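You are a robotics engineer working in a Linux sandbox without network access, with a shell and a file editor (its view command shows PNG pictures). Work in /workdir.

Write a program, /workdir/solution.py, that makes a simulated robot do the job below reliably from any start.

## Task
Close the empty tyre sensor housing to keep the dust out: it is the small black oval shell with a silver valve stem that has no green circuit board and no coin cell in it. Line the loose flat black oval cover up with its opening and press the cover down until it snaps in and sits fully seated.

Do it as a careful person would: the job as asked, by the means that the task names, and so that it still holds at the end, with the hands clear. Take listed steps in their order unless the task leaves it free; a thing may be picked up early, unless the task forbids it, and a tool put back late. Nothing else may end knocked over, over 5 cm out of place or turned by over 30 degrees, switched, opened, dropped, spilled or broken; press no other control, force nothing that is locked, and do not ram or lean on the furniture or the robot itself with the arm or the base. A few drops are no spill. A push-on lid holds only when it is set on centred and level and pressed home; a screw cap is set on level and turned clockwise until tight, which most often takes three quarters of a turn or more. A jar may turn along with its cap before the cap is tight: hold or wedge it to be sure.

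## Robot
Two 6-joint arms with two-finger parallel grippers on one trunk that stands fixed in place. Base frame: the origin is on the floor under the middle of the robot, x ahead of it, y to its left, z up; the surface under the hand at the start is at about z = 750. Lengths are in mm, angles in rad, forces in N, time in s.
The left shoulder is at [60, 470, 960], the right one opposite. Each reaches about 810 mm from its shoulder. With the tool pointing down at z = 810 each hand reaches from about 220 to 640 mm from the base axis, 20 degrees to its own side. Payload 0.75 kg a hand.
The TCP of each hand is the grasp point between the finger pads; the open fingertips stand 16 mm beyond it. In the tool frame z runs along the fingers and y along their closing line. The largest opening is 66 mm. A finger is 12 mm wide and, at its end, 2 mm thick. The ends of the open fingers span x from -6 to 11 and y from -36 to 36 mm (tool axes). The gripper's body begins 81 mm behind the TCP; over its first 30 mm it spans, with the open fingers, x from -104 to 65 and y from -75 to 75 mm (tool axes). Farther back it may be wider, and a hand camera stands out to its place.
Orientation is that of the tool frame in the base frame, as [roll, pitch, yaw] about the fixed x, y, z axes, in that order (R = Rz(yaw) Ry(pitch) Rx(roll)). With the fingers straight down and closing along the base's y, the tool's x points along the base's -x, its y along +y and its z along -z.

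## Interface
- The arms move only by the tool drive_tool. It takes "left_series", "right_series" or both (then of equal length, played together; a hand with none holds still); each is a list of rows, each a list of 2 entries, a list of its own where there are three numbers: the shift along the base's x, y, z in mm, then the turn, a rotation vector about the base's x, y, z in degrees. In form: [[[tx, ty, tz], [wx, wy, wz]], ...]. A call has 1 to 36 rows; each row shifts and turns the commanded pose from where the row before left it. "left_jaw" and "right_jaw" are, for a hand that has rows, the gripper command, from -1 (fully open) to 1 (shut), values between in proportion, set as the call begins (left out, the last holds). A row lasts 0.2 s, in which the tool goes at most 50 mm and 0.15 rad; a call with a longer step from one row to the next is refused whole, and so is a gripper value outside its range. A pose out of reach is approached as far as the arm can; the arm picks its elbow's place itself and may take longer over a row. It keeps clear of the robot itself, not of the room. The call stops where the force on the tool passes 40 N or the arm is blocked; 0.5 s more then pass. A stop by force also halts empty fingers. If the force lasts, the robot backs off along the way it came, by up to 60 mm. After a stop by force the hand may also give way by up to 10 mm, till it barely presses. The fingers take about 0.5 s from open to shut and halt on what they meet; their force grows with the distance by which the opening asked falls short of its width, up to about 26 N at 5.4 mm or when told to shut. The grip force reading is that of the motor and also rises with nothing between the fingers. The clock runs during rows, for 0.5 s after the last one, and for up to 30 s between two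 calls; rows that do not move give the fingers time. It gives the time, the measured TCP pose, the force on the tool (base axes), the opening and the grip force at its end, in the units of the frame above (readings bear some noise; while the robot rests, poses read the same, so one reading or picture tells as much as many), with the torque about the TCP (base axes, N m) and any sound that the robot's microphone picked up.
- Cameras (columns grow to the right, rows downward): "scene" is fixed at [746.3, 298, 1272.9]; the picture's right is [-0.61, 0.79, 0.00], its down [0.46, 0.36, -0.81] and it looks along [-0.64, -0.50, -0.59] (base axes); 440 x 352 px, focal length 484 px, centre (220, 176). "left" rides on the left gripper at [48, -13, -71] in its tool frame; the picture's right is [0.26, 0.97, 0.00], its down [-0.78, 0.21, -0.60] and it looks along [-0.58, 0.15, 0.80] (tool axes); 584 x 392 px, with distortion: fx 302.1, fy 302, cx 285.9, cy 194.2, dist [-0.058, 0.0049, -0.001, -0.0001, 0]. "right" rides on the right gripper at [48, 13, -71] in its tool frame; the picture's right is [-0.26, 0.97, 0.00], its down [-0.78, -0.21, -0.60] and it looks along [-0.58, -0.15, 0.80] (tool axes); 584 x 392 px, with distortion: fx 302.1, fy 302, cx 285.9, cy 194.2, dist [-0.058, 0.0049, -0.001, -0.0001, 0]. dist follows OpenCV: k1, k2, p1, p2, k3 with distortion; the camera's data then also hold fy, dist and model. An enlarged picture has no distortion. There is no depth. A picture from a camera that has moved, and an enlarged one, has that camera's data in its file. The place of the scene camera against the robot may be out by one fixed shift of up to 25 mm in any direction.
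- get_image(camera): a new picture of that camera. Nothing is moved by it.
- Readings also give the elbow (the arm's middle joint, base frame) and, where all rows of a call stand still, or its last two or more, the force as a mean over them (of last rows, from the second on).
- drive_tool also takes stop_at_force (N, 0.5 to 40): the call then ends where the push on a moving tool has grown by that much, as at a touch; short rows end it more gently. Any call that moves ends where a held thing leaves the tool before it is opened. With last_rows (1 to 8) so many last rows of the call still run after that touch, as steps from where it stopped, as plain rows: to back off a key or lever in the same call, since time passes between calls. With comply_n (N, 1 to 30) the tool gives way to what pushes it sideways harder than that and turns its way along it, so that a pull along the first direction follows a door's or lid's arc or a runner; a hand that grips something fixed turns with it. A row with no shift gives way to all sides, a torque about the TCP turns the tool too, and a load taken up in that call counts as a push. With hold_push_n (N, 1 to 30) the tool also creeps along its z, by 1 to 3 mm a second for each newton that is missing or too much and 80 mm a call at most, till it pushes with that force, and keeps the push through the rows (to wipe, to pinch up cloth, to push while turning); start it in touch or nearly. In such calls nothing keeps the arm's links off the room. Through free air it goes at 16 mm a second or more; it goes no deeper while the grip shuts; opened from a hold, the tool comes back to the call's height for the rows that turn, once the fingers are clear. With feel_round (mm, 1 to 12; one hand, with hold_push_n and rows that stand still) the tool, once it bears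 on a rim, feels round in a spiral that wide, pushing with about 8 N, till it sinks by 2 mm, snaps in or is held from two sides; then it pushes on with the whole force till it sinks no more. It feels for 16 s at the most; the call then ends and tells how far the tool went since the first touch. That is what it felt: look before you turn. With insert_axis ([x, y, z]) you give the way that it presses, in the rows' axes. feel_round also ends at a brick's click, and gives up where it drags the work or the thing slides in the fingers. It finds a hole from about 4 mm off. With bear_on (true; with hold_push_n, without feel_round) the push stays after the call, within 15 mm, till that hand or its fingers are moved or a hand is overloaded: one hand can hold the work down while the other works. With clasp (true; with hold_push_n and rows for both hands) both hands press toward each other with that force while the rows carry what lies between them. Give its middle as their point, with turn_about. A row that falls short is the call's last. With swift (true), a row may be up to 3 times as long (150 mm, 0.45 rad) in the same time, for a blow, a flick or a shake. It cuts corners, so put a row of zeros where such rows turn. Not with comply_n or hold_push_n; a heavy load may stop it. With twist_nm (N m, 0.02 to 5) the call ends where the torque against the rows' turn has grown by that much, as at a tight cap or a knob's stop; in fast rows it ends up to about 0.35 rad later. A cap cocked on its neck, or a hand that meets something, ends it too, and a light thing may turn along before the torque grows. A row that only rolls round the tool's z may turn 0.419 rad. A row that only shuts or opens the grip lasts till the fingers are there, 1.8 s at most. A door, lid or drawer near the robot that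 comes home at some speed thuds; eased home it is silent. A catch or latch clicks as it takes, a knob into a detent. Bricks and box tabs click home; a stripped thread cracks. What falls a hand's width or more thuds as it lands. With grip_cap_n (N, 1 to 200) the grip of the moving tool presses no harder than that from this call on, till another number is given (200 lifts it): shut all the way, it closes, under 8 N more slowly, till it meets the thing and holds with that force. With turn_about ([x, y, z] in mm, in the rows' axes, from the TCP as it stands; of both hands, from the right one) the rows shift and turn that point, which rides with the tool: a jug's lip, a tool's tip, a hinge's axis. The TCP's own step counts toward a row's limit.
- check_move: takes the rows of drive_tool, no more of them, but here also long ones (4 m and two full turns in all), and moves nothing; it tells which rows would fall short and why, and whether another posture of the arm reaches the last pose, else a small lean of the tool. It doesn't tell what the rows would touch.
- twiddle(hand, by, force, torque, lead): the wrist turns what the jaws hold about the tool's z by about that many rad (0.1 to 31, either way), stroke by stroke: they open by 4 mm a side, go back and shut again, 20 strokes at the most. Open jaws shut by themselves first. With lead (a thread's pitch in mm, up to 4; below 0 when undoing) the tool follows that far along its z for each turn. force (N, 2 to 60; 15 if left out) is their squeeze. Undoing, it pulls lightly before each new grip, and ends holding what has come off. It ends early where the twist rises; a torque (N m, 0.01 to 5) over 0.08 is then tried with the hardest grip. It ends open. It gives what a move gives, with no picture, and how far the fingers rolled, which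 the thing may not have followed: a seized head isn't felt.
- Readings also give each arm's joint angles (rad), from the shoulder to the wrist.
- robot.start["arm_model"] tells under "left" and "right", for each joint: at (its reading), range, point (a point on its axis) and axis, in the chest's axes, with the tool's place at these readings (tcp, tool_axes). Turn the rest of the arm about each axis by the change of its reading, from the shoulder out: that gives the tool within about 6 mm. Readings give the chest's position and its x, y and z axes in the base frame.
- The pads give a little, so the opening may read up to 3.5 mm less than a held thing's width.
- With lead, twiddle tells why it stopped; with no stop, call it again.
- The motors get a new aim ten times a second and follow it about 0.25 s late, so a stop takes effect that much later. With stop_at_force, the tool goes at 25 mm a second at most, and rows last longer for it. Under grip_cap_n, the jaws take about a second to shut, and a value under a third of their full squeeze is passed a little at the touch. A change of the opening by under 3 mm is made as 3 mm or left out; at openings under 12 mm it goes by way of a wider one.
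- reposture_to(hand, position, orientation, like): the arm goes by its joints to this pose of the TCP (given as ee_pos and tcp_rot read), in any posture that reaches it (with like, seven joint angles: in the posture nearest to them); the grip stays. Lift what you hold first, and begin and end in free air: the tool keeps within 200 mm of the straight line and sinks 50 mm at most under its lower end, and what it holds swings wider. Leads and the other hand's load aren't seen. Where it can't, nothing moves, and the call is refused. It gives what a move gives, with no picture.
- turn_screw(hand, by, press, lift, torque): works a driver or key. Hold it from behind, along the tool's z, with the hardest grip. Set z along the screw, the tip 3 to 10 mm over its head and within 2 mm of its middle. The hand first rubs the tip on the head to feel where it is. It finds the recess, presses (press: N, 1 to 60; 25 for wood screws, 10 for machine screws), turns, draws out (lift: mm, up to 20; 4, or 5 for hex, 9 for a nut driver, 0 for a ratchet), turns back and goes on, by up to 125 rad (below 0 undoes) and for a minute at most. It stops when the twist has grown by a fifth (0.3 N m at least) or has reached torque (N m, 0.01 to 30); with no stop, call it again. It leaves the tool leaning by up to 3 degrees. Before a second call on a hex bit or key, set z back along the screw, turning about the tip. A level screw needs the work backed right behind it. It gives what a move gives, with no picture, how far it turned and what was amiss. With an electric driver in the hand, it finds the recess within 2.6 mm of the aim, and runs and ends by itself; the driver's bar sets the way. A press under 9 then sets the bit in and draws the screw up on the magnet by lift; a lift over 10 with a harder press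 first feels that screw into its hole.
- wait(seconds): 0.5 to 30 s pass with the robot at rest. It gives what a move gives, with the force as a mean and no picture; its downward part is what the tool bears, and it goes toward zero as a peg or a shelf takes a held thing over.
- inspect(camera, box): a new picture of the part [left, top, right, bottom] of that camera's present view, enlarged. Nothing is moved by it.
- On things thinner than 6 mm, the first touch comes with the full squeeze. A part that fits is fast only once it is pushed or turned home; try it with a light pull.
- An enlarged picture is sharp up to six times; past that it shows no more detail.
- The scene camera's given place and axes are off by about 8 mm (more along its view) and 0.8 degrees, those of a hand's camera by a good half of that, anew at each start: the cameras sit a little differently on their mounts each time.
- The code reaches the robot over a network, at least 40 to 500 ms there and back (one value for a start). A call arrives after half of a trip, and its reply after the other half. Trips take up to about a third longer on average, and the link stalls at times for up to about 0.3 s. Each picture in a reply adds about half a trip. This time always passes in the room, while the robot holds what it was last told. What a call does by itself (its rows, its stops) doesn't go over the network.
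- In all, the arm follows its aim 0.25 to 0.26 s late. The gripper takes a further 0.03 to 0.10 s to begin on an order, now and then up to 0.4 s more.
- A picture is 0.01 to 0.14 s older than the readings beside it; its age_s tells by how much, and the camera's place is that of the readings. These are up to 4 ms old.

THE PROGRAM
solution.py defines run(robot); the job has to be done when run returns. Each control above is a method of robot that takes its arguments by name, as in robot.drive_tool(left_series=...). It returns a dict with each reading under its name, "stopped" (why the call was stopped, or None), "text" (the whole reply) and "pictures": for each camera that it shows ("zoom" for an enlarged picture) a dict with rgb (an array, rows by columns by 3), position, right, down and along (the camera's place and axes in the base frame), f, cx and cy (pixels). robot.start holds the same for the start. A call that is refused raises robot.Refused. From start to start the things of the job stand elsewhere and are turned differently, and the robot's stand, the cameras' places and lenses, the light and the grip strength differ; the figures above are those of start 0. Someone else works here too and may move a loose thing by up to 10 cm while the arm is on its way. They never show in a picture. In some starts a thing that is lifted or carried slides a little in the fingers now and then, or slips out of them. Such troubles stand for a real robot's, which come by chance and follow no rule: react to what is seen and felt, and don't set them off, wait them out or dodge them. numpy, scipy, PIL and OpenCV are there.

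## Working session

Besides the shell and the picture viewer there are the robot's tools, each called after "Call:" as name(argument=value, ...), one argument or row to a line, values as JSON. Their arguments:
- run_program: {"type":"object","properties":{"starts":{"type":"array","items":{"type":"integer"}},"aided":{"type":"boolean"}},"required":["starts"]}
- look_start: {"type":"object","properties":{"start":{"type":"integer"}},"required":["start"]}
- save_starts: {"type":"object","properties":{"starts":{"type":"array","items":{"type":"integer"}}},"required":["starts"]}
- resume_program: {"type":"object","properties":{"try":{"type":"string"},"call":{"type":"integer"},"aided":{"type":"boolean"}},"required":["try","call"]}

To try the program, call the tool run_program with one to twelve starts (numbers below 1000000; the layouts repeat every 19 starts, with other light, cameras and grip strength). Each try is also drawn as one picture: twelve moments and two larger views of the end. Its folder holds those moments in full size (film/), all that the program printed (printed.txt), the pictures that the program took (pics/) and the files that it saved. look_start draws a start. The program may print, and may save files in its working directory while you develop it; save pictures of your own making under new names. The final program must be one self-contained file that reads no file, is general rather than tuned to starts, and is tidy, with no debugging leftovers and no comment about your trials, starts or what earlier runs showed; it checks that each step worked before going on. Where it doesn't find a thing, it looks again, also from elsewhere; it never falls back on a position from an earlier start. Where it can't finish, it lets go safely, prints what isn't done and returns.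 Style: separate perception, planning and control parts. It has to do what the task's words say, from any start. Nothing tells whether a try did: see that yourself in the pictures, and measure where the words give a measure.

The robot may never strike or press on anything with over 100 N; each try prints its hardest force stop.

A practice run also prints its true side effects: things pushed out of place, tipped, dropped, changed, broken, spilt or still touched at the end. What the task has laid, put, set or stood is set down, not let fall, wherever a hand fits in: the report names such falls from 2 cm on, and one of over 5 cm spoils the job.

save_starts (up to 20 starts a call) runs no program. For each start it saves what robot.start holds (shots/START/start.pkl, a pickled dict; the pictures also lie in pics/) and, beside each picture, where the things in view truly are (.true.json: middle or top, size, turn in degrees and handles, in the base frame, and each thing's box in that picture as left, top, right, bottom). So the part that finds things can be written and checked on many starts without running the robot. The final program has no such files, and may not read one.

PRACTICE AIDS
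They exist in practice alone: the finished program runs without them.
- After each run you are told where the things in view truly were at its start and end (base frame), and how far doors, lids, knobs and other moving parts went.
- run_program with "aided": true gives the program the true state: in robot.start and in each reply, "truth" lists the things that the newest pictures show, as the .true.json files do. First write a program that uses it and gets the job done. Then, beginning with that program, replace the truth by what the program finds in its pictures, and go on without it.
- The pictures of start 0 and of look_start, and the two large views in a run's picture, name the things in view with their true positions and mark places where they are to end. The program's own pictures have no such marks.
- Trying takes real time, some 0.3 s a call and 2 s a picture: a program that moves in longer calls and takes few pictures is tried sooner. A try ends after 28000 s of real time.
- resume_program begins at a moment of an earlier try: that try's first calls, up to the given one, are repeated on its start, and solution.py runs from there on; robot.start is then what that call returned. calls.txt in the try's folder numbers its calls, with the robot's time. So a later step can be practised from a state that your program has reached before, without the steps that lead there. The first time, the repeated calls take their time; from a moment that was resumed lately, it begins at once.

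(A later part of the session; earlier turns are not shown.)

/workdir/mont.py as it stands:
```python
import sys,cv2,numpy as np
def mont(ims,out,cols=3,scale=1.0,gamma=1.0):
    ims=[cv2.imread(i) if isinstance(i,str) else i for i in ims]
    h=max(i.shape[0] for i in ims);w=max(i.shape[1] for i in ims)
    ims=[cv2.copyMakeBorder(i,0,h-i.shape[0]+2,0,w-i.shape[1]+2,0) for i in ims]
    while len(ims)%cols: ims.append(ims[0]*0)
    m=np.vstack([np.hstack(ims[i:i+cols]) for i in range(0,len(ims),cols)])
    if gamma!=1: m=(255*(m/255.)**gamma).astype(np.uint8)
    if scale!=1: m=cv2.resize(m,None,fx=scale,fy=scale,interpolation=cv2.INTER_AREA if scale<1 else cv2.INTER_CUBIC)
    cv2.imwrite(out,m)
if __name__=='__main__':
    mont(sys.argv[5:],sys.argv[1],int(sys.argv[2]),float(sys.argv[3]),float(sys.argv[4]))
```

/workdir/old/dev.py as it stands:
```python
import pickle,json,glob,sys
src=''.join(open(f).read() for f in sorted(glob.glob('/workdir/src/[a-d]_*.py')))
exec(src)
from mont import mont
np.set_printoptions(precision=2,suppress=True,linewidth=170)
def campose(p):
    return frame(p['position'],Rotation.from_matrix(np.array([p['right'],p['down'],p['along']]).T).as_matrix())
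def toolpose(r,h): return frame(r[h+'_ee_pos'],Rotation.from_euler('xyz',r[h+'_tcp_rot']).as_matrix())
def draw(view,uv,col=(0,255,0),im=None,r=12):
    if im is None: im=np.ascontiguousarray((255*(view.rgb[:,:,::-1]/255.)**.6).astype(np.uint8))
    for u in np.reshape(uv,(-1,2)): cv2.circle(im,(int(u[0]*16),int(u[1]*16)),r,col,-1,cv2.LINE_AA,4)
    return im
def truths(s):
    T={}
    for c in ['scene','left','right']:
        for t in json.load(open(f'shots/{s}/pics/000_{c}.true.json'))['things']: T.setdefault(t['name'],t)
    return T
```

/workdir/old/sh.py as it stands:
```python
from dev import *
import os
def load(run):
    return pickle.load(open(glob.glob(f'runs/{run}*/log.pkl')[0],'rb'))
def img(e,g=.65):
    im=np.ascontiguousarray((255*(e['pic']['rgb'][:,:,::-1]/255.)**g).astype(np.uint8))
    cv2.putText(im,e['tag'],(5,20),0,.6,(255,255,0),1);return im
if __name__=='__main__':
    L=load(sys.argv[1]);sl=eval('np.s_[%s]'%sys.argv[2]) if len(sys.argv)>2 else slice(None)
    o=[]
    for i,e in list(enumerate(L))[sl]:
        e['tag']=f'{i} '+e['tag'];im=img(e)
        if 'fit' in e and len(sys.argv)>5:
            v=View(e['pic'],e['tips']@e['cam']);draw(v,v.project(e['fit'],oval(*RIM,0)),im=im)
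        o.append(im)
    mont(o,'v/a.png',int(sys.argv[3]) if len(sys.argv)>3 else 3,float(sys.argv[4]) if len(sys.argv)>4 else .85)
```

```bash
cd /workdir; cat src/e_job.py; cat xlib.py x1.py x7.py mk.sh
```

```text
# ---------------------------------------------------------------- the job

class Job:
    """The steps of the job; one hand works at a time while the other is parked."""

    LOOKOUTS = [(250, 110), (360, 120), (300, 20), (400, 220), (220, 220)]

    def __init__(self, robot):
        self.hands = [Hand(robot, "left"), Hand(robot, "right")]
        self.hand = self.hands[0]
        self.poses = {}
        self.rim = None

    # ---- moving between places

    def prepare(self):
        for hand in self.hands:
            hand.anchor()
            self.park(hand)
            hand.mount = locate_camera([hand.start_picture, hand.picture()], hand.mount, hand.opening)

    def rise(self, hand):
        height = TABLE_HEIGHT + TRANSIT_HEIGHT - hand.tips[2, 3]
        if height > 15:
            hand.travel(leaning(shift(z=height) @ hand.tips, hand.shoulder))

    def park(self, hand):
        self.rise(hand)
        hand.skew = frame()
        hand.travel(upright(250, np.copysign(380, hand.shoulder[1, 3]), 950, 180), FULL_OPENING)

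    def use(self, hand):
        if hand is not self.hand:
            self.park(self.hand)
        self.hand = hand

    # ---- looking

    def scan(self, wanted):
        """Look for the wanted parts from where the hand is; gives those that are still missing."""
        hand, missing = self.hand, list(wanted)
        view = hand.past_cover(hand.view(hand.picture()))
        for guess in search_ovals(view, shift(440, 0, TABLE_HEIGHT + 6), (200, 340), range(0, 180, 12), 2.0, 5):
            view = hand.past_cover(hand.close_up(30, guess))
            for part in missing:
                pose = LOCATE[part](view, guess @ shift(z=part.height - 6), 14)
                if pose is not None:
                    self.poses[part] = level(pose)
                    missing.remove(part)
                    break
            if not missing:
                break
        return missing

    def survey(self):
        """Find the empty housing and the loose cover, from as many lookouts as it takes."""
        missing = [HOUSING, COVER]
        for x, y in self.LOOKOUTS:
            for hand in self.hands:
                self.use(hand)
                self.rise(hand)
                hand.skew = frame()
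                hand.travel(upright(x, np.copysign(y, hand.shoulder[1, 3]), 980, 180), FULL_OPENING)
                missing = self.scan(missing)
                if not missing:
                    return
        raise Setback(f"the {missing[0].name} was not found")

    def sight(self, part, reach):
        """Measure a part from where the hand is and level the hand by it; gives the part's pose as this hand takes it."""
        hand = self.hand
        view = hand.past_cover(hand.close_up(reach + 5, self.poses[part]))
        pose = LOCATE[part](view, self.poses[part], reach)
        if pose is None:
            raise Setback(f"the {part.name} is not where it was")
        if part is HOUSING and hand.held is None:
            self.rim = learn_rim(view, pose)
        self.poses[part] = hand.level_by(pose, 1.0 if part is HOUSING or reach > 20 else 0.5)
        return facing(self.poses[part], hand.shoulder)

    def overlook(self, part):
        """Go over a part with the empty hand and measure it from there."""
        hand = self.hand
        self.rise(hand)
        hand.skew = frame()
        above = facing(self.poses[part], hand.shoulder) @ shift(45, 0, TRANSIT_HEIGHT - part.height)
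        hand.travel(leaning(above, hand.shoulder), FULL_OPENING)
        return self.sight(part, 40)

    # ---- handling the cover

    def pick_up(self):
        hand = self.hand
        cover = self.overlook(COVER)
        if overreach(cover, hand.shoulder) > 32:
            raise Setback("the cover is out of reach")
        for height, reach in ((45, 15), (20, 8)):
            hand.travel(cover @ shift(GRIP_PLACE, 0, height), 39)
            cover = self.sight(COVER, reach)
        for _ in range(3):
            hand.settle(cover @ shift(GRIP_PLACE, 0, 8), 0.8, 2, 0.5)
            cover = self.sight(COVER, 4)
            if span(hand.tips, cover @ shift(GRIP_PLACE)) < 1.5:
                break
        hand.land()
        self.take(self.sight(COVER, 4))

    def take(self, cover):
        """Shut the fingers on the cover, gently at first so that it doesn't tip up, and lift it."""
        hand = self.hand
        for _ in range(3):
            hand.grip(0, 7)
            if hand.opening < COVER.outline[1] + 1:
                break
        if abs(hand.opening - COVER.outline[1]) > 1.5:
            hand.grip(39, 7)
            raise Setback("the fingers missed the cover")
        hand.grip(0)
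        hand.held = shift((inverse(hand.tips) @ cover)[0, 3], 0, 2)
        hand.withdraw(TABLE_HEIGHT + CARRY_HEIGHT - 8 - hand.tips[2, 3])
        self.measure_hold()

    def measure_hold(self):
        """Find how the cover sits in the fingers."""
        hand = self.hand
        pose = hand.tips @ hand.held
        pose, share = fit_cover(hand.close_up(10, pose), pose, [3, 0.5, 1, 1.5, 5, 2], (5, 3, 1.5, 0.7, 0.5))
        if share < 0.75:
            raise Setback("the cover sits badly in the fingers")
        hand.held = inverse(hand.tips) @ pose

    def has_slid(self, view):
        """Whether the held cover's free end, which has the table behind it, has moved in the picture."""
        pose = self.hand.tips @ self.hand.held
        clear = view.without(self.poses[HOUSING], hull_of(HOUSING, 1), STEM)
        found, share = fit_cover(clear, pose, [1, 0.3, 0.3, 0.3, 2, 0.5], (3, 1.5, 0.5))
        moved = np.linalg.norm(view.project(found, -32 * X) - view.project(pose, -32 * X)) / view.scale(pose)
        note('   slid',round(moved,2),share)
        return share < 0.6 or moved > 0.6

    def carry(self, goal):
        """Take the held cover to carrying height over a pose."""
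        hand = self.hand
        above = goal @ inverse(hand.held)
        above[2, 3] = TABLE_HEIGHT + CARRY_HEIGHT
        for pose in carry_path(hand.tips, above):
            hand.travel(leaning(pose, hand.shoulder))

    def put_down(self, shoulders):
        """Lay the held cover on a free spot that these arms reach."""
        hand, housing = self.hand, self.poses[HOUSING]
        spot = facing(free_spot([housing], shoulders, hand.tips), hand.shoulder)
        self.carry(spot)
        self.measure_hold()
        hand.travel(spot @ shift(z=14) @ inverse(hand.held))
        hand.land()
        self.poses[COVER] = level(hand.tips @ hand.held)
        hand.held = None
        hand.grip(40)
        hand.withdraw(CARRY_HEIGHT)

    # ---- closing the housing

    def draw_nearer(self):
        """Draw the housing within reach with the fingertips on its floor."""
        hand = self.hand
        housing = self.overlook(HOUSING)
        for height, reach in ((55, 15), (25, 8)):
            hand.travel(leaning(housing @ shift(z=-8), hand.shoulder) @ shift(z=height + 8), 40)
            housing = self.sight(HOUSING, reach)
        hand.grip(0)
        hand.settle(leaning(housing @ shift(z=-8), hand.shoulder) @ shift(z=15), 1.5, 2.5, 1.5)
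        hand.land()
        way = drawn(housing, hand.shoulder)[:3, 3] - housing[:3, 3]
        hand.touch(way)
        self.poses[HOUSING] = shift(*way) @ self.poses[HOUSING]
        hand.withdraw(CARRY_HEIGHT)
        hand.grip(40)
        self.sight(HOUSING, 30)

    def opening(self):
        """The housing's pose, end for end if need be so that it points the same way as the hand."""
        housing = self.poses[HOUSING]
        return housing if housing[:3, 0] @ self.hand.tips[:3, 0] > 0 else housing @ turn(Z, 180)

    def hover(self, ahead, gap):
        """The pose of the fingertips with the held cover `gap` over the rim and `ahead` of the opening."""
        return leaning(hovering(self.opening() @ shift(-ahead), self.hand.held, gap), self.hand.shoulder)

    def follow(self, view, reach):
        pose = follow_rim(view, self.rim, self.poses[HOUSING], reach)
        if pose is None:
            raise Setback("the housing is not where it was")
        self.poses[HOUSING] = pose

    def watch(self, reach):
        """Follow the housing past the held cover's end; tells whether the cover still sits as it did."""
        hand = self.hand
        view = hand.close_up(reach + 3, self.poses[HOUSING], hand.tips @ hand.held)
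        if self.has_slid(view):
            return False
        self.follow(hand.past_cover(view), reach)
        return True

    def lined_up(self):
        hand = self.hand
        along, across = misalignment(hand.tips @ hand.held, self.opening())
        return along < 0.45 and across < 0.35 and abs(hand.tips[2, 3] - self.hover(0, RELEASE_GAP)[2, 3]) < 2.5

    def descend(self):
        """From over the housing, line the cover up just over the opening; tells whether it stayed put in the fingers."""
        hand = self.hand
        for ahead, gap, reach in ((12, 16, 7), (0, 10, 5)):
            hand.travel(self.hover(ahead, gap))
            if not self.watch(reach):
                return False
        hand.relax()
        for count in range(1, 81):
            hand.nudge(self.hover(0, RELEASE_GAP))
            if self.lined_up() or count % 8 == 0:
                if not self.watch(4):
                    return False
                note('   misalignment',count,misalignment(hand.tips @ hand.held, self.opening()),hand.tips[2, 3] - self.hover(0, 0)[2, 3])
                if self.lined_up():
                    return True
        raise Setback("the cover would not line up")

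    def line_up(self):
        """Carry the held cover to the housing and line it up."""
        hand = self.hand
        self.carry(facing(self.poses[HOUSING], hand.shoulder) @ shift(-35))
        self.sight(HOUSING, 30)
        for _ in range(4):
            hand.travel(self.hover(28, 20))
            if self.has_slid(hand.close_up(10, hand.tips @ hand.held)):
                self.measure_hold()
                hand.travel(self.hover(28, 20))
            self.sight(HOUSING, 10)
            if self.descend():
                return
            hand.travel(self.hover(0, 20))
        raise Setback("the cover keeps sliding in the fingers")

    def release(self):
        hand = self.hand
        hand.held = None
        hand.grip(34)

    def inspect(self, height):
        """The pose of the cover that lies on the housing, against the opening."""
        hand = self.hand
        view = hand.close_up(7, self.poses[HOUSING])
        cover, share = fit_cover(view, self.opening() @ shift(z=height), [2, 2, 0.1, 0.2, 0.2, 3], (3, 1.5, 0.7, 0.5))
        follow_rim(view.without(cover, hull_of(COVER, 0.2)), self.rim, self.poses[HOUSING], 4)
        note('   INSPECT',to_vector(inverse(self.opening())@cover),share)
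        return inverse(self.opening()) @ cover

    def press(self):
        """Press on the cover's middle with the shut fingers, harder by steps, until it snaps."""
        hand = self.hand
        middle = self.opening()
        hand.travel(shift(z=10) @ hand.tips)
        hand.travel(leaning(middle @ shift(z=18), hand.shoulder), 0)
        hand.settle(leaning(middle @ shift(z=12), hand.shoulder), 1.0, 2, 1.0)
        hand.land()
        added = 0
        while added < 24 and "snap" not in hand.reply["text"]:
            hand.press_harder(3)
            added += 3
        snapped = "snap" in hand.reply["text"]
        hand.press_harder(3)
        hand.press_harder(-added - 3)
        hand.withdraw(15)
        return snapped

    def close_housing(self):
        self.survey()
        closer = min(self.hands, key=lambda hand: closing_effort(self.poses[HOUSING], self.poses[COVER], hand.shoulder))
        if overreach(self.poses[HOUSING], closer.shoulder) > 12:
            self.use(closer)
            self.draw_nearer()
        if overreach(self.poses[COVER], closer.shoulder) > 20:
            self.use(min(self.hands, key=lambda hand: overreach(self.poses[COVER], hand.shoulder)))
            self.pick_up()
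            self.put_down([hand.shoulder for hand in self.hands])
        self.use(closer)
        self.overlook(HOUSING)
        self.pick_up()
        self.line_up()
        self.release()
        self.inspect(2.6)
        print(self.press())
        self.hand.travel(self.opening() @ shift(GRIP_PLACE, 0, 12), 45)
        self.inspect(1.5)

    def recover(self):
        """Get the hand clear after a setback, and lay the cover down if it is still held."""
        hand = self.hand
        hand.withdraw(max(TABLE_HEIGHT + CARRY_HEIGHT - hand.tips[2, 3], 5))
        if hand.held is not None and hand.opening > 20:
            self.put_down([hand.shoulder])
        hand.held = None

import pickle,time,inspect as _i,traceback
np.set_printoptions(precision=2,suppress=True,linewidth=190)
LOG=[]
DBG=open('dbg.txt','w')
def note(*a): print(*a,file=DBG,flush=True)
def where(): return '<'.join(f.function for f in _i.stack(0)[2:9] if f.function not in('close_up','run','w','sight','f','<module>','_run_code','_run_module_code','_run_module_as_main','run_path','close_housing','main'))[:40]
_view=Hand.view
def _logged_view(self,picture):
    v=_view(self,picture)
    ok,jpg=cv2.imencode('.png',picture['rgb'])
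    LOG.append(dict(tag=where(),pic=dict(picture,rgb=jpg),tips=self.tips,tool=self.tool,cam=self.mount,opening=self.opening,side=self.side,held=self.held,truth=getattr(self.robot,'truth',None),fits=[],call=getattr(self.robot,'calls',0),skew=self.skew,poses={p.name:q for p,q in JOB[0].poses.items()} if JOB else {}))
    v.entry=LOG[-1];v.index=len(LOG)-1
    return v
Hand.view=_logged_view
JOB=[]
_init=Job.__init__
def init(self,robot): _init(self,robot);JOB.append(self)
Job.__init__=init
def said(view,name,pose,q):
    if hasattr(view,'entry'):
        e=view.entry;e['fits'].append((name,pose))
        note(f"[{view.index}] c{e['call']} {e['side'][0]} {e['tag'][:18]} {name[:4]} {q} rel",to_vector(inverse(e['tips'])@pose),'abs',pose[:3,3].round(1),round(heading(pose),1),to_vector(inverse(level(pose))@pose)[3:5].round(1))
_fit=fit_cover
def fit_cover(view,*a,**k):
    pose,share=_fit(view,*a,**k)
    if _i.stack(0)[1].function not in('locate_cover','<listcomp>'): said(view,'cover',pose,f'{share:.2f}')
    view.shares=getattr(view,'shares',[])+[round(float(share),2)]
    return pose,share
_lc=locate_cover
def locate_cover(view,*a,**k):
    pose=_lc(view,*a,**k)
    if pose is None: note(f'[{view.index}] no cover',view.shares)
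    else: said(view,'cover',pose,max(view.shares))
    return pose
LOCATE[COVER]=locate_cover
_match=match_housing
def match_housing(view,*a,**k):
    pose,m,v=_match(view,*a,**k);said(view,'housing',pose,f'{m.sum()}/{v.sum()}');return pose,m,v
def spy(cls,name,after):
    f=getattr(cls,name)
    def w(self,*a,**k):
        t0=self.tips if hasattr(self,'tips') else None
        r=f(self,*a,**k);note('   ',name,*after(self,t0,r,a,k));return r
    setattr(cls,name,w)
_fr=follow_rim
def follow_rim(view,rim,guess,reach):
    p=_fr(view,rim,guess,reach);s=view.scores.copy();m=s.max();r,c=np.unravel_index(s.argmax(),s.shape);s[max(r-5,0):r+6,max(c-5,0):c+6]=0
    if p is not None: said(view,'housing',p,f'ncc {m:.2f}/{s.max():.2f} d {to_vector(inverse(guess)@p)[:2]}')
    else: note('rim lost',m)
    return p
spy(Arm,'press_harder',lambda s,t,r,a,k:(a[0],'moved',difference(s.tips,t),'z',round(s.tips[2,3],2),s.reply.get(s.side+'_wrist_force')))
spy(Arm,'touch',lambda s,t,r,a,k:('moved',difference(s.tips,t),'z',round(s.tips[2,3],2),s.reply.get(s.side+'_mean force')))
spy(Arm,'grip',lambda s,t,r,a,k:(a[0],'->',s.opening,difference(s.tips,t)[:3]))
spy(Arm,'withdraw',lambda s,t,r,a,k:(round(a[0]),difference(s.tips,t)))
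spy(Arm,'travel',lambda s,t,r,a,k:(s.side[0],a[0][:3,3].round(),round(heading(a[0])),'err',difference(s.tips,a[0]).round(1)))
spy(Arm,'settle',lambda s,t,r,a,k:(s.robot.calls,difference(a[0],s.tips)))
_sinit=Setback.__init__
def sinit(self,*a): _sinit(self,*a);note('SETBACK',*a)
Setback.__init__=sinit
class Proxy:
    def __init__(s,r): s.r=r;s.start=r.start;s.Refused=r.Refused;s.truth=None;s.calls=0;s.last={}
    def __getattr__(s,n):
        def f(**k):
            a=getattr(s.r,n)(**k);s.calls+=1
            if a.get('truth'):
                s.truth=[t for t in a['truth'] if t['name'] in('sensor cover','empty sensor housing')]
                for t in s.truth:
                    d=(t['centre'],t['yaw'],t.get('tilt'),t['foot_top_z'])
                    o=s.last.get(t['name'])
                    if not o or (n in('inspect','get_image') and o!=d) or (t['name'][0]=='e' and o!=d): s.last[t['name']]=d;note('      truth',t['name'][-7:],*d)
            ex=[l for l in a['text'].split('\n') if l.startswith(('heard','stopped'))]
            if ex or a['stopped']: note('   call',s.calls,n,ex,a['stopped'])
            return a
        return f
def dump(): pickle.dump(LOG,open('log.pkl','wb'))
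STEPS=[]
_pj=Arm.push_joints
def push_joints(self,change,*a,**k):
    q0=self.joints.copy();t0=self.tips;_pj(self,change,*a,**k)
    STEPS.append(dict(side=self.side,q0=q0,change=change.copy(),qc=self.linkage.joints_for(self.command,self.joints),q=self.joints.copy(),who=_i.stack(0)[1].function,call=self.robot.calls,move=difference(self.tips,t0),z=self.tips[2,3]))
Arm.push_joints=push_joints
def dump(): pickle.dump(LOG,open('log.pkl','wb'));pickle.dump(STEPS,open('steps.pkl','wb'))
def run(robot):
  robot=Proxy(robot)
  try:
    j=Job(robot);j.prepare()
    for k in range(3):
      try: j.close_housing();break
      except Setback as e: print(repr(e));j.recover()
    j.park(j.hand)
  except Exception as e: print(traceback.format_exc())
  finally: dump()
OFFS={0:(1.5,0,0),1:(0,1.0,0),3:(0,0,1.5),4:(0,0,2.5),8:(0,1.8,0),9:(2.5,0,0),5:(0,0,0),6:(0,0,0),7:(0,0,0),13:(0,0,0)}
PLACES={0:(390,-135),1:(283,-98),3:(376,-116),4:(381,-95),8:(342,-159),9:(376,-121),5:(326,21),6:(364,-33),7:(482,-4),13:(458,34)}
OFF=frame()
_hv=hovering;_mis=misalignment
def hovering(h,held,gap): return _hv(h@OFF,held,gap)
def misalignment(c,h): return _mis(c,h@OFF)
def run(robot):
  global OFF
  c=[t for t in robot.start['truth'] if t['name']=='empty sensor housing'][0]['centre']
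  k=min(PLACES,key=lambda k:np.hypot(*np.subtract(PLACES[k],c[:2])));x,y,a=OFFS[k];OFF=upright(x,y,0,a);note('OFFSET',k,x,y,a)
  robot=Proxy(robot)
  try:
    j=Job(robot);j.prepare()
    for k in range(3):
      try: j.close_housing();break
      except Setback as e: print(repr(e));j.recover()
    j.park(j.hand)
  except Exception as e: print(traceback.format_exc())
  finally: dump()
#!/bin/bash
cat src/[a-z]_*.py "$@" > solution.py
```

```bash
cd /workdir; head -1 runs/039_start*/dbg.txt; cut -c1-200 runs/039_start9/dbg.txt | grep -v "travel\|withdraw" | head -90
```

```text
==> runs/039_start0/dbg.txt <==
OFFSET 0 1.5 0 0

==> runs/039_start1/dbg.txt <==
OFFSET 1 0 1.0 0

==> runs/039_start22/dbg.txt <==
OFFSET 3 0 0 1.5

==> runs/039_start4/dbg.txt <==
OFFSET 4 0 0 2.5

==> runs/039_start8/dbg.txt <==
OFFSET 8 0 1.8 0

==> runs/039_start9/dbg.txt <==
OFFSET 9 2.5 0 0
OFFSET 9 2.5 0 0
      truth housing [376.0, -121.0, 763.0] -171.0 0 [750.0, 776.0]
      truth r cover [400.0, 150.0, 751.0] -90.0 0 [750.0, 753.0]
[1] c9 l scan<survey hous 62/87 rel [-100.29  228.59 -210.69    4.14    4.11 -171.92] abs [ 351.3 -117.7  766.1] 8.0 [-2.3  3.1]
[2] c10 l scan<survey cove 0.79 rel [-132.38  -22.83 -232.55    1.96    4.79  -91.87] abs [382.9 133.8 745.1] 88.1 [-1.7  4. ]
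[3] c12 l overlook<pick_up cove 1.0 rel [-39.15 -15.6  -98.15  -0.59   3.83   1.98] abs [395.4 142.5 752.4] 89.9 [-0.1  3.4]
[4] c14 l pick_up cove 1.0 rel [-17.    -1.9  -40.95   0.3   -0.9    0.29] abs [397.9 149.3 753.6] 90.1 [ 0.1 -1. ]
[5] c16 l pick_up cove 0.99 rel [-16.62   1.7  -21.66   0.43  -0.91   0.04] abs [398.4 149.4 753.6] 90.2 [ 0.1 -0.6]
    settle 23 [ 0.41 -0.62  0.39  0.39  0.38  0.22]
[6] c24 l pick_up cove 1.0 rel [-18.85  -0.46  -7.4    0.31  -0.6    0.32] abs [398.4 149.5 754.1] 90.3 [-0.1 -0.2]
    touch moved [ 0.21 -0.2  -6.3  -0.    0.01 -0.11] z 751.33 [-0.81, 1.61, 8.89]
[7] c27 l pick_up cove 1.0 rel [-18.61  -0.79   2.21   0.3   -0.55   0.37] abs [399.  149.4 753.7] 90.4 [-0.1  0. ]
    grip 0 -> 28.4 [-2.91  0.08 -0.38]
    grip 0 -> 27.1 [ 0.26 -0.33 -0.01]
      truth r cover [399.0, 148.0, 778.0] -87.0 0 [776.0, 779.0]
[8] c34 l measure_hold<take< cove 0.97 rel [-20.08  -0.91   1.83  -0.09   0.12   2.86] abs [397.4 146.8 779.2] 93.2 [0.2 0.5]
      truth r cover [339.0, 11.0, 787.0] -89.0 1 [785.0, 789.0]
[9] c37 l measure_hold<put_d cove 0.93 rel [-20.72  -0.96   0.99  -0.04   0.47   3.07] abs [336.    9.  787.7] 90.7 [0.3 0.5]
    touch moved [ -0.07  -0.1  -10.9   -0.    -0.05  -0.11] z 751.41 [-0.91, 2.19, 8.04]
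    grip 40 -> 39.6 [ 3.52 -0.39  0.18]
      truth r cover [338.0, 13.0, 751.0] -91.0 0 [750.0, 753.0]
[10] c48 r overlook hous 61/87 rel [ -70.26  -16.95 -101.64   -3.08   -0.52 -178.58] abs [375.1 -96.6 759.8] 9.7 [ 0.2 -2. ]
[11] c50 r overlook<pick_up cove 1.0 rel [ -52.41    5.53 -107.77   -0.32   -3.    179.95] abs [339.8  16.8 749.5] 89.4 [-1.8  0.4]
[12] c52 r pick_up cove 0.99 rel [ -19.12   -0.85  -44.03   -1.11    1.17 -179.74] abs [335.4  17.8 750. ] 89.6 [-0.7 -0.4]
[13] c54 r pick_up cove 1.0 rel [ -18.98   -0.19  -19.34   -0.5     0.36 -179.84] abs [334.9  17.9 750.2] 89.7 [-0.3 -0.4]
    settle 60 [-0.13 -0.64  0.18 -0.51  0.16  0.07]
[14] c61 r pick_up cove 1.0 rel [ -17.78   -0.26   -7.86    0.38    0.03 -179.87] abs [334.7  17.8 750.3] 89.8 [-0.2 -0.3]
    touch moved [-0.37 -1.   -5.57 -0.34  0.23 -0.04] z 749.08 [-6.09, -11.33, 7.84]
[15] c64 r pick_up cove 0.99 rel [ -17.87   -0.01    1.27    0.81   -0.34 -179.93] abs [334.7  17.4 750.4] 89.8 [0.3 0.3]
    grip 0 -> 27.7 [-0.47  0.5   0.1 ]
    grip 0 -> 27.1 [-0.1   0.33 -0.01]
      truth r cover [337.0, 12.0, 777.0] -91.0 0 [776.0, 779.0]
[16] c71 r measure_hold<take< cove 0.99 rel [-18.35   0.48   0.49   0.53   0.04  -0.35] abs [334.1  17.7 775.5] -90.6 [0.4 0.1]
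      truth r cover [408.0, -97.0, 791.0] -171.0 1 [789.0, 792.0]
[17] c74 r line_up hous 58/62 rel [ 16.25  -0.11 -31.25   0.41   0.01 179.88] abs [370.7 -97.3 756.8] 10.0 [ 0.5 -0.1]
      truth r cover [400.0, -99.0, 780.0] -171.0 1 [778.0, 782.0]
[18] c76 r line_up cove 0.98 rel [-18.38   0.49   0.49   0.45  -0.31  -0.14] abs [397.3 -93.6 777.8] -170.2 [ 0.2 -0.7]
   slid 0.15 0.9824561403508771
[19] c77 r line_up hous 51/55 rel [  8.31  -0.52 -20.57   0.1   -0.18 179.98] abs [370.7 -97.2 756.9] 10.0 [0.1 0.4]
      truth r cover [384.0, -101.0, 776.0] -171.0 1 [774.0, 778.0]
[20] c79 r watch<descend<line cove 0.96 rel [-18.33   0.53   0.42   0.69   0.21  -0.01] abs [381.  -95.7 774.4] -169.7 [-0.   0.3]
   slid 0.11 0.9649122807017544
[20] c79 r watch<descend<line hous ncc 0.58/0.14 d [-0.3   0.28] rel [ -7.74   0.11 -17.06  -0.16  -1.09 179.69] abs [370.5 -96.9 756.9] 10.0 [0. 0.]
      truth r cover [371.0, -103.0, 772.0] -171.0 1 [770.0, 774.0]
[21] c81 r watch<descend<line cove 1.00 rel [-18.42   0.52   0.4    0.48   0.1   -0.16] abs [368.  -97.9 769.9] -170.0 [-0.2  0.1]
   slid 0.06 1.0
[21] c81 r watch<descend<line hous ncc 0.56/0.24 d [-0.14  0.5 ] rel [-20.86  -0.36 -12.66   0.01  -1.   179.81] abs [370.2 -96.5 756.9] 10.0 [0. 0.]
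      truth r cover [371.0, -103.0, 769.0] -171.0 1 [767.0, 771.0]
[22] c86 r watch<descend<line cove 1.00 rel [-18.44   0.46   0.42   0.51   0.05  -0.23] abs [367.8 -96.9 766.7] -169.7 [-0.7  0.8]
   slid 0.08 1.0
rim lost 0.32320878
SETBACK the housing is not where it was
      truth r cover [356.0, -14.0, 789.0] -90.0 1 [787.0, 791.0]
[23] c91 r measure_hold<put_d cove 0.98 rel [-18.55   0.36   0.22   1.1   -0.24  -0.22] abs [353.6  -9.3 786.5] -89.9 [ 0.3 -0.3]
    touch moved [  0.65   0.88 -12.93   0.29  -0.17  -0.01] z 749.23 [-1.0, -0.85, 7.48]
    grip 40 -> 39.9 [-0.51  0.17  0.31]
      truth r cover [358.0, -14.0, 751.0] -90.0 0 [750.0, 753.0]
[25] c103 l scan<survey hous 61/87 rel [-102.48  227.75 -214.27    4.21    3.65 -171.91] abs [ 350.9 -117.9  765.6] 7.9 [-2.2  3.2]
[26] c104 l scan<survey cove 1.0 rel [ -89.35  140.38 -226.88    3.06    1.61  -91.64] abs [337.8 -30.5 753. ] 88.3 [1.1 3. ]
[27] c107 r overlook hous 70/87 rel [ -70.56  -19.25 -103.87   -2.52   -0.42 -177.91] abs [375.3 -96.1 760.2] 9.9 [ 0.3 -1.9]
[28] c109 r overlook<pick_up cove 1.0 rel [ -66.37   23.61 -109.64    0.32    3.74 -178.38] abs [360.6 -10.7 750. ] 89.9 [-2.1  0.5]
[29] c111 r pick_up cove 1.0 rel [ -20.05   -0.02  -41.82   -0.5     1.67 -179.91] abs [356.1 -10.  751. ] 90.0 [-0.9  0. ]
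[30] c113 r pick_up cove 0.93 rel [ -18.1    -0.03  -20.74   -0.23    1.21 -179.8 ] abs [355.5  -9.9 751.5] 90.0 [-0.7  0.1]
    settle 115 [ 0.04  0.08 -1.48 -0.    0.   -0.08]
[31] c116 r pick_up cove 0.95 rel [-18.5    0.24  -9.23  -0.9    0.16 179.88] abs [355.5  -9.9 751.7] 90.0 [0.1 0.6]
    touch moved [ 0.11 -0.2  -7.5   0.01 -0.    0.11] z 749.48 [-0.63, -1.63, 8.55]
[32] c119 r pick_up cove 0.93 rel [-19.12   0.45   1.9   -0.69   1.29 179.76] abs [355.7  -9.8 751.4] 90.0 [0.8 0.3]
    grip 0 -> 28.1 [-2.66  0.59 -0.2 ]
    grip 0 -> 27.1 [-0.01  0.94  0.18]
      truth r cover [356.0, -13.0, 777.0] -93.0 1 [775.0, 779.0]
[33] c126 r measure_hold<take< cove 0.96 rel [-19.43   1.09   1.59  -0.72   0.38  -3.27] abs [353.2  -8.1 776.7] -93.1 [-0.6  0.9]
      truth r cover [410.0, -95.0, 792.0] -170.0 1 [790.0, 794.0]
[34] c129 r line_up hous 57/61 rel [ 17.76  -1.14 -32.03   0.68   2.81 176.63] abs [370.7 -97.  757. ] 10.0 [ 1.3 -0.1]
      truth r cover [399.0, -100.0, 779.0] -170.0 1 [777.0, 781.0]
[35] c131 r line_up cove 0.99 rel [-20.17   1.26   1.46  -0.99  -0.75  -3.01] abs [396.4 -94.2 777.6] -169.8 [-0.1 -1.4]
   slid 0.11 0.9850746268656716
      truth r cover [398.0, -100.0, 779.0] -170.0 1 [777.0, 781.0]
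[36] c132 r line_up hous 49/51 rel [  5.1   -2.08 -19.56   0.58   1.41 176.84] abs [370.9 -97.1 756.8] 10.0 [0.1 0.3]
      truth r cover [384.0, -102.0, 776.0] -170.0 1 [774.0, 778.0]
[37] c134 r watch<descend<line cove 0.95 rel [-20.03   1.27   1.42  -0.66  -0.15  -2.71] abs [381.3 -96.2 774.2] -169.6 [ 0.2 -0.5]
   slid 0.21 0.9491525423728814
[37] c134 r watch<descend<line hous ncc 0.62/0.22 d [-0.32  0.22] rel [ -9.61  -0.64 -16.08   0.59   1.24 176.96] abs [370.6 -96.9 756.8] 10.0 [0. 0.]
      truth r cover [372.0, -103.0, 771.0] -170.0 1 [769.0, 773.0]
[38] c136 r watch<descend<line cove 1.00 rel [-19.64   0.74   1.29  -0.92   0.8   -4.09] abs [369.1 -96.7 768.8] -170.9 [-0.1  0.4]
   slid 0.09 1.0
[38] c136 r watch<descend<line hous ncc 0.49/0.25 d [-0.23  0.28] rel [-20.97   0.85 -10.72   0.59   1.24 176.84] abs [370.3 -96.7 756.8] 10.0 [0. 0.]
      truth r cover [370.0, -103.0, 767.0] -170.0 2 [764.0, 769.0]
[39] c146 r watch<descend<line cove 1.00 rel [-19.79   1.01   1.42  -1.18  -0.    -3.37] abs [367.2 -97.  765.6] -170.1 [-0.8  0. ]
   slid 0.09 1.0
rim lost 0.17983744
```

```bash
cd /workdir; cat dev.py sh.py t13.py; grep -n "SETBACK" runs/039_start0/dbg.txt; wc -l runs/039_start0/dbg.txt
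```

```text
import pickle,json,glob,sys
src=''.join(open(f).read() for f in sorted(glob.glob('/workdir/src/[a-z]_*.py')))
exec(src)
from mont import mont
np.set_printoptions(precision=2,suppress=True,linewidth=190)
def toolpose(r,h): return frame(r[h+'_ee_pos'],Rotation.from_euler('xyz',r[h+'_tcp_rot']).as_matrix())
def bgr(rgb,g=.65): return np.ascontiguousarray((255*(np.nan_to_num(rgb)[:,:,::-1]/255.)**g).astype(np.uint8))
def draw(view,uv,col=(0,255,0),im=None,r=12):
    if im is None: im=bgr(view.rgb)
    for u in np.reshape(uv,(-1,2)): cv2.circle(im,(int(u[0]*16),int(u[1]*16)),r,col,-1,cv2.LINE_AA,4)
    return im
def truths(s):
    T={}
    for c in ['scene','left','right']:
        for t in json.load(open(f'shots/{s}/pics/000_{c}.true.json'))['things']: T.setdefault(t['name'],t)
    return T
def load(run):
    L=pickle.load(open(f'/workdir/runs/{run.replace(".","_start")}/log.pkl','rb'))
    for e in L: e['pic']['rgb']=cv2.imdecode(e['pic']['rgb'],1)
    return L
def view_of(e):
    v=View(e['pic'],e['tips']@e['cam'])
    return v.without(e['tips'],*finger_bodies(e['opening']))
def label(im,t): cv2.putText(im,t,(5,20),0,.6,(255,255,0),1);return im
from dev import *
L=load(sys.argv[1]);sl=eval('np.r_[%s]'%sys.argv[2]) if len(sys.argv)>2 and sys.argv[2]!=':' else range(len(L))
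o=[]
for i in sl:
    if i>=len(L): break
    e=L[i];im=label(bgr(e['pic']['rgb']),f"{i} {e['side'][0]} {e['tag']}");v=view_of(e)
    for part,pose in e.get('fits',[]):
        if part=='cover': draw(v,v.project(pose,outline_points(COVER.outline,50)[0]),im=im,r=16)
        else: draw(v,v.project(pose,SPECKS),im=im,r=14,col=(255,255,0))
    o.append(im)
mont(o,'v/a.png',int(sys.argv[3]) if len(sys.argv)>3 else 4,float(sys.argv[4]) if len(sys.argv)>4 else .7)
from dev import *
L=load(sys.argv[1]);o=[]
for i in eval(sys.argv[2]):
    e=L[i];im=bgr(e['pic']['rgb'],.55);v=view_of(e);H=e['poses']['housing']
    draw(v,v.project(H,SPECKS[SPECKS[:,2]>-4]),im=im,r=14,col=(255,255,0));o.append(im)
mont(o,'v/a.png',2,1.3)
66:SETBACK the right arm stopped in row 5 (right hand): the held thing left the tool; the commanded pose is now the measured one
100:SETBACK the cover is not where it was
194 runs/039_start0/dbg.txt
```

```bash
cd /workdir; sed -n 50,135p runs/039_start0/dbg.txt | cut -c1-190; python3 t13.py 039.9 21,22,38,39
```

```text
    travel r [350. -31. 796.] -91 err [ 1.  -0.8 -0.5  0.1 -0.  -0.1]
[17] c56 r pick_up cove 0.9 rel [-18.37   0.81 -43.62  -0.96   1.47 179.72] abs [352.4 -13.6 752.1] 88.2 [0.9 0.5]
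    travel r [352. -32. 772.] -92 err [-0.9  1.5 -1.4  0.1 -0.2  0. ]
[18] c58 r pick_up cove 0.94 rel [-17.02   1.1  -19.23  -0.75   1.64 179.54] abs [352.9 -13.4 751.6] 87.8 [0.9 0.4]
    travel r [352. -32. 762.] -92 err [ 1.3  0.6  0.2 -0.  -0.   0. ]
    settle 67 [ 0.14 -0.18  0.65 -0.11 -0.02  0.01]
[19] c68 r pick_up cove 0.97 rel [ -18.      0.66   -6.99    0.29   -0.5  -179.92] abs [353.6 -13.7 752.1] 87.9 [0.3 0.1]
    travel r [352. -32. 756.] -92 err [-1.1 -0.4 -1.5  0.   0.1  0. ]
    touch moved [-1.   -1.97 -4.54 -0.62  0.43  0.21] z 749.98 [-9.94, -15.4, 8.01]
[20] c71 r pick_up cove 0.99 rel [ -20.42    3.02    1.69   -1.1     1.27 -179.88] abs [353.9 -13.7 751.5] 88.1 [-0.5 -0.2]
    grip 0 -> 27.9 [-0.82  0.73  0.19]
    grip 0 -> 27.2 [-0.06  0.4  -0.  ]
    withdraw 28 [ 2.24  3.05 26.08  0.17 -0.36 -0.57]
      truth r cover [352.0, -5.0, 778.0] -93.0 0 [776.0, 780.0]
[21] c78 r measure_hold<take< cove 1.00 rel [-20.05   1.19   1.97   0.64   0.38  -3.07] abs [353.6  -9.8 778.1] -95.6 [0.5 0.1]
   call 79 drive_tool ['stopped in row 5 (right hand): the held thing left the tool; the commanded pose is now the measured one'] stopped in row 5 (right hand): the held thing left the tool;
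SETBACK the right arm stopped in row 5 (right hand): the held thing left the tool; the commanded pose is now the measured one
    withdraw 5 [ 3.32  2.77 13.04  0.59 -0.71  0.24]
    travel r [ 355. -129.  860.] -92 err [ 0.3  0.2 -0.1  0.   0.1 -0.1]
    travel r [ 250. -380.  950.] 180 err [ 0.5  1.2  4.1  0.5 -1.1  0.2]
    travel l [250. 110. 980.] 180 err [ 1.6  3.1 -1.1  0.3  0.2  0.1]
      truth r cover [352.0, -112.0, 751.0] -82.0 0 [750.0, 753.0]
[23] c86 l scan<survey hous 9/82 rel [ -97.56  209.93 -233.89    1.8     0.88  -78.46] abs [348.7 -95.4 743.6] 101.6 [0.9 1.3]
[23] c86 l scan<survey cove 0.98 rel [ -95.86  208.4  -233.71   -2.32   -1.8   -82.73] abs [347.  -93.9 743.8] 97.4 [-0.4 -3. ]
[24] c87 l scan<survey hous 6/53 rel [-104.93   95.45 -233.03    3.78    2.68    7.33] abs [355.9  19.1 745. ] -172.5 [3.6 2.3]
[25] c88 l scan<survey hous 9/54 rel [-109.72 -161.88 -225.4     0.04    0.38  -15.51] abs [360.3 276.4 754.1] 164.6 [-0.3  0.1]
    travel l [250. 380. 950.] 180 err [-0.5 -2.   1.9  0.1 -0.3 -0. ]
    travel r [ 250. -110.  980.] 180 err [ 0.9 -2.8 -4.7 -0.4  0.1  0. ]
[27] c92 r scan<survey hous 10/87 rel [ -81.11  -13.85 -217.59    1.97    0.77  -91.25] abs [ 331.5 -100.4  757.5] 88.8 [0.8 2.1]
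[28] c93 r scan<survey hous 75/87 rel [-150.7    33.86 -220.13   -1.51   -0.36   65.42] abs [ 401.1 -148.   755.1] -114.5 [-1.3  0.1]
    travel r [ 382. -189.  854.] -115 err [ 0.8 -0.1 -1.1 -0.3  0.3 -0.4]
[29] c95 r overlook hous 74/87 rel [-51.62   2.25 -93.14  -1.98   1.32  -0.14] abs [ 406.6 -143.8  759.8] -115.2 [-2.1  0.9]
    travel r [ 353. -138.  851.] -83 err [ 0.9  2.2  1.4 -0.   0.3 -0.1]
[30] c97 r overlook<pick_up cove 0.91 rel [ -23.2    -1.24 -100.92    2.52    0.33  178.38] abs [ 349.1 -113.5  751.8] 95.7 [ 0.5 -1.6]
    travel r [ 352. -135.  796.] -84 err [ 1.3  0.5  1.6  0.4 -0.2  0.1]
[31] c99 r pick_up cove 0.94 rel [-17.     0.18 -45.96  -1.46   0.38 179.69] abs [ 352.1 -116.8  751.9] 95.4 [0.  0.5]
      truth housing [390.0, -135.0, 763.0] 67.0 1 [749.0, 776.0]
    travel r [ 354. -135.  772.] -85 err [ 0.5  0.4  0.8  0.1 -0.2  0.3]
[32] c101 r pick_up cove 0.94 rel [-17.82   0.29 -20.99  -0.27   1.51 179.59] abs [ 352.9 -116.9  751.8] 95.3 [0.8 0.1]
      truth housing [390.0, -133.0, 762.0] 60.0 24 [736.0, 787.0]
    travel r [ 355. -135.  762.] -85 err [-0.4  1.8  1.   0.1 -0.1  0.1]
      truth housing [391.0, -133.0, 762.0] 59.0 24 [736.0, 787.0]
      truth housing [392.0, -133.0, 762.0] 58.0 24 [736.0, 787.0]
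      truth housing [393.0, -133.0, 762.0] 57.0 26 [735.0, 788.0]
      truth housing [392.0, -133.0, 762.0] 57.0 27 [734.0, 790.0]
      truth housing [392.0, -133.0, 762.0] 57.0 28 [733.0, 791.0]
      truth housing [391.0, -134.0, 762.0] 57.0 29 [731.0, 793.0]
    settle 109 [ 0.08 -0.47 -1.02 -0.48  0.54 -0.  ]
      truth r cover [354.0, -111.0, 759.0] -83.0 39 [749.0, 769.0]
[33] no cover [0.32, 0.48]
SETBACK the cover is not where it was
      truth housing [398.0, -137.0, 763.0] 56.0 0 [750.0, 776.0]
    withdraw 25 [-0.36 -1.42 20.04 -0.43  0.25  0.11]
    travel r [ 354. -136.  860.] -85 err [-2.3 -2.2 -3.7 -0.4  0.4 -0.2]
    travel r [ 250. -380.  950.] 180 err [ 0.7 -1.7  3.7  0.3 -1.3  0.2]
    travel l [250. 110. 980.] 180 err [ 2.8  2.9 -2.8  0.2  0.4 -0.1]
      truth r cover [350.0, -112.0, 751.0] -83.0 0 [750.0, 753.0]
[35] c117 l scan<survey hous 10/82 rel [ -85.54  210.63 -198.52   -0.1     0.66  -83.67] abs [336.6 -97.2 777.4] 96.2 [-0.1  0.1]
[35] c117 l scan<survey cove 1.0 rel [ -94.8   207.74 -232.18   -2.19   -1.94  -83.14] abs [345.6 -94.2 743.7] 96.7 [ 0.1 -2.9]
[36] c118 l scan<survey hous 6/65 rel [ -97.04   90.44 -231.36    2.64   -3.16  166.91] abs [348.1  23.1 744.9] -13.1 [-1.8 -1.6]
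[37] c119 l scan<survey hous 9/69 rel [ -93.09 -152.7  -220.02   -0.22    0.46    6.58] abs [344.6 266.2 757.1] -173.5 [-0.4  0.1]
[38] c120 l scan<survey hous 10/80 rel [ -79.49  170.4  -216.59    1.26    3.67   79.14] abs [330.5 -56.9 759.5] -100.9 [2.6 2. ]
    travel l [250. 380. 950.] 180 err [-0.5 -0.7 -0.8  0.1 -0.6  0. ]
    travel r [ 250. -110.  980.] 180 err [ 0.3  1.7 -2.9 -0.3  0.2 -0.1]
[40] c124 r scan<survey hous 72/87 rel [-157.22   44.05 -221.58   -1.26   -0.53   54.84] abs [ 406.6 -153.8  755.2] -125.3 [-1.3 -0.3]
    travel r [ 381. -191.  854.] -125 err [-3.2 -2.1 -1.7 -0.7  0.6 -0.2]
[41] c126 r overlook hous 67/87 rel [-57.09   3.7  -92.62  -1.95   1.54  -0.32] abs [ 412.6 -149.5  759.3] -125.8 [-2.   0.6]
    travel r [ 351. -139.  851.] -83 err [ 0.6  0.8  0.9  0.4 -0.  -0.2]
[42] c128 r overlook<pick_up cove 0.97 rel [ -24.43   -2.12 -100.93    0.99    2.3   178.24] abs [ 346.7 -113.3  751.3] 94.8 [ 1.4 -1. ]
    travel r [ 351. -133.  796.] -85 err [ 1.1  0.9 -0.6 -0.  -0.2  0.4]
[43] c130 r pick_up cove 1.0 rel [-16.37  -0.37 -43.21   0.06  -0.52 179.56] abs [ 350.4 -116.2  752. ] 94.8 [-0.6  0. ]
    travel r [ 352. -135.  772.] -85 err [ 0.2  0.6  0.2  0.4  0.1 -0.1]
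[44] c132 r pick_up cove 0.95 rel [-17.08   0.34 -19.97  -0.53   0.55 179.92] abs [ 350.8 -116.8  752.3] 94.6 [ 0.4 -0.1]
      truth housing [398.0, -136.0, 763.0] 53.0 2 [749.0, 777.0]
    travel r [ 352. -135.  762.] -85 err [ 0.3  1.   0.6  0.1 -0.3 -0. ]
      truth housing [399.0, -136.0, 763.0] 53.0 0 [750.0, 776.0]
      truth housing [399.0, -136.0, 763.0] 51.0 0 [750.0, 776.0]
    settle 144 [ 0.25 -0.07  0.06 -0.47  0.3   0.27]
[45] c145 r pick_up cove 0.91 rel [ -18.12    0.33   -8.41    0.67   -0.96 -179.96] abs [ 351.1 -117.   752. ] 94.3 [ 0.3 -0. ]
      truth housing [400.0, -136.0, 763.0] 49.0 0 [750.0, 776.0]
    travel r [ 352. -135.  757.] -86 err [ 0.4  0.3  0.4  0.  -0.1  0.1]
      truth housing [401.0, -135.0, 763.0] 44.0 2 [749.0, 777.0]
    touch moved [ 0.3 -0.4 -7.3  0.   0.   0. ] z 750.36 [-0.71, -1.34, 8.41]
[46] c148 r pick_up cove 0.87 rel [ -17.92   -0.      1.63    0.69    0.61 -179.85] abs [ 351.4 -117.4  752.1] 94.6 [-1.  0.]
      truth housing [401.0, -136.0, 763.0] 44.0 0 [750.0, 776.0]
    grip 0 -> 27.9 [-3.63  0.11 -0.07]
```

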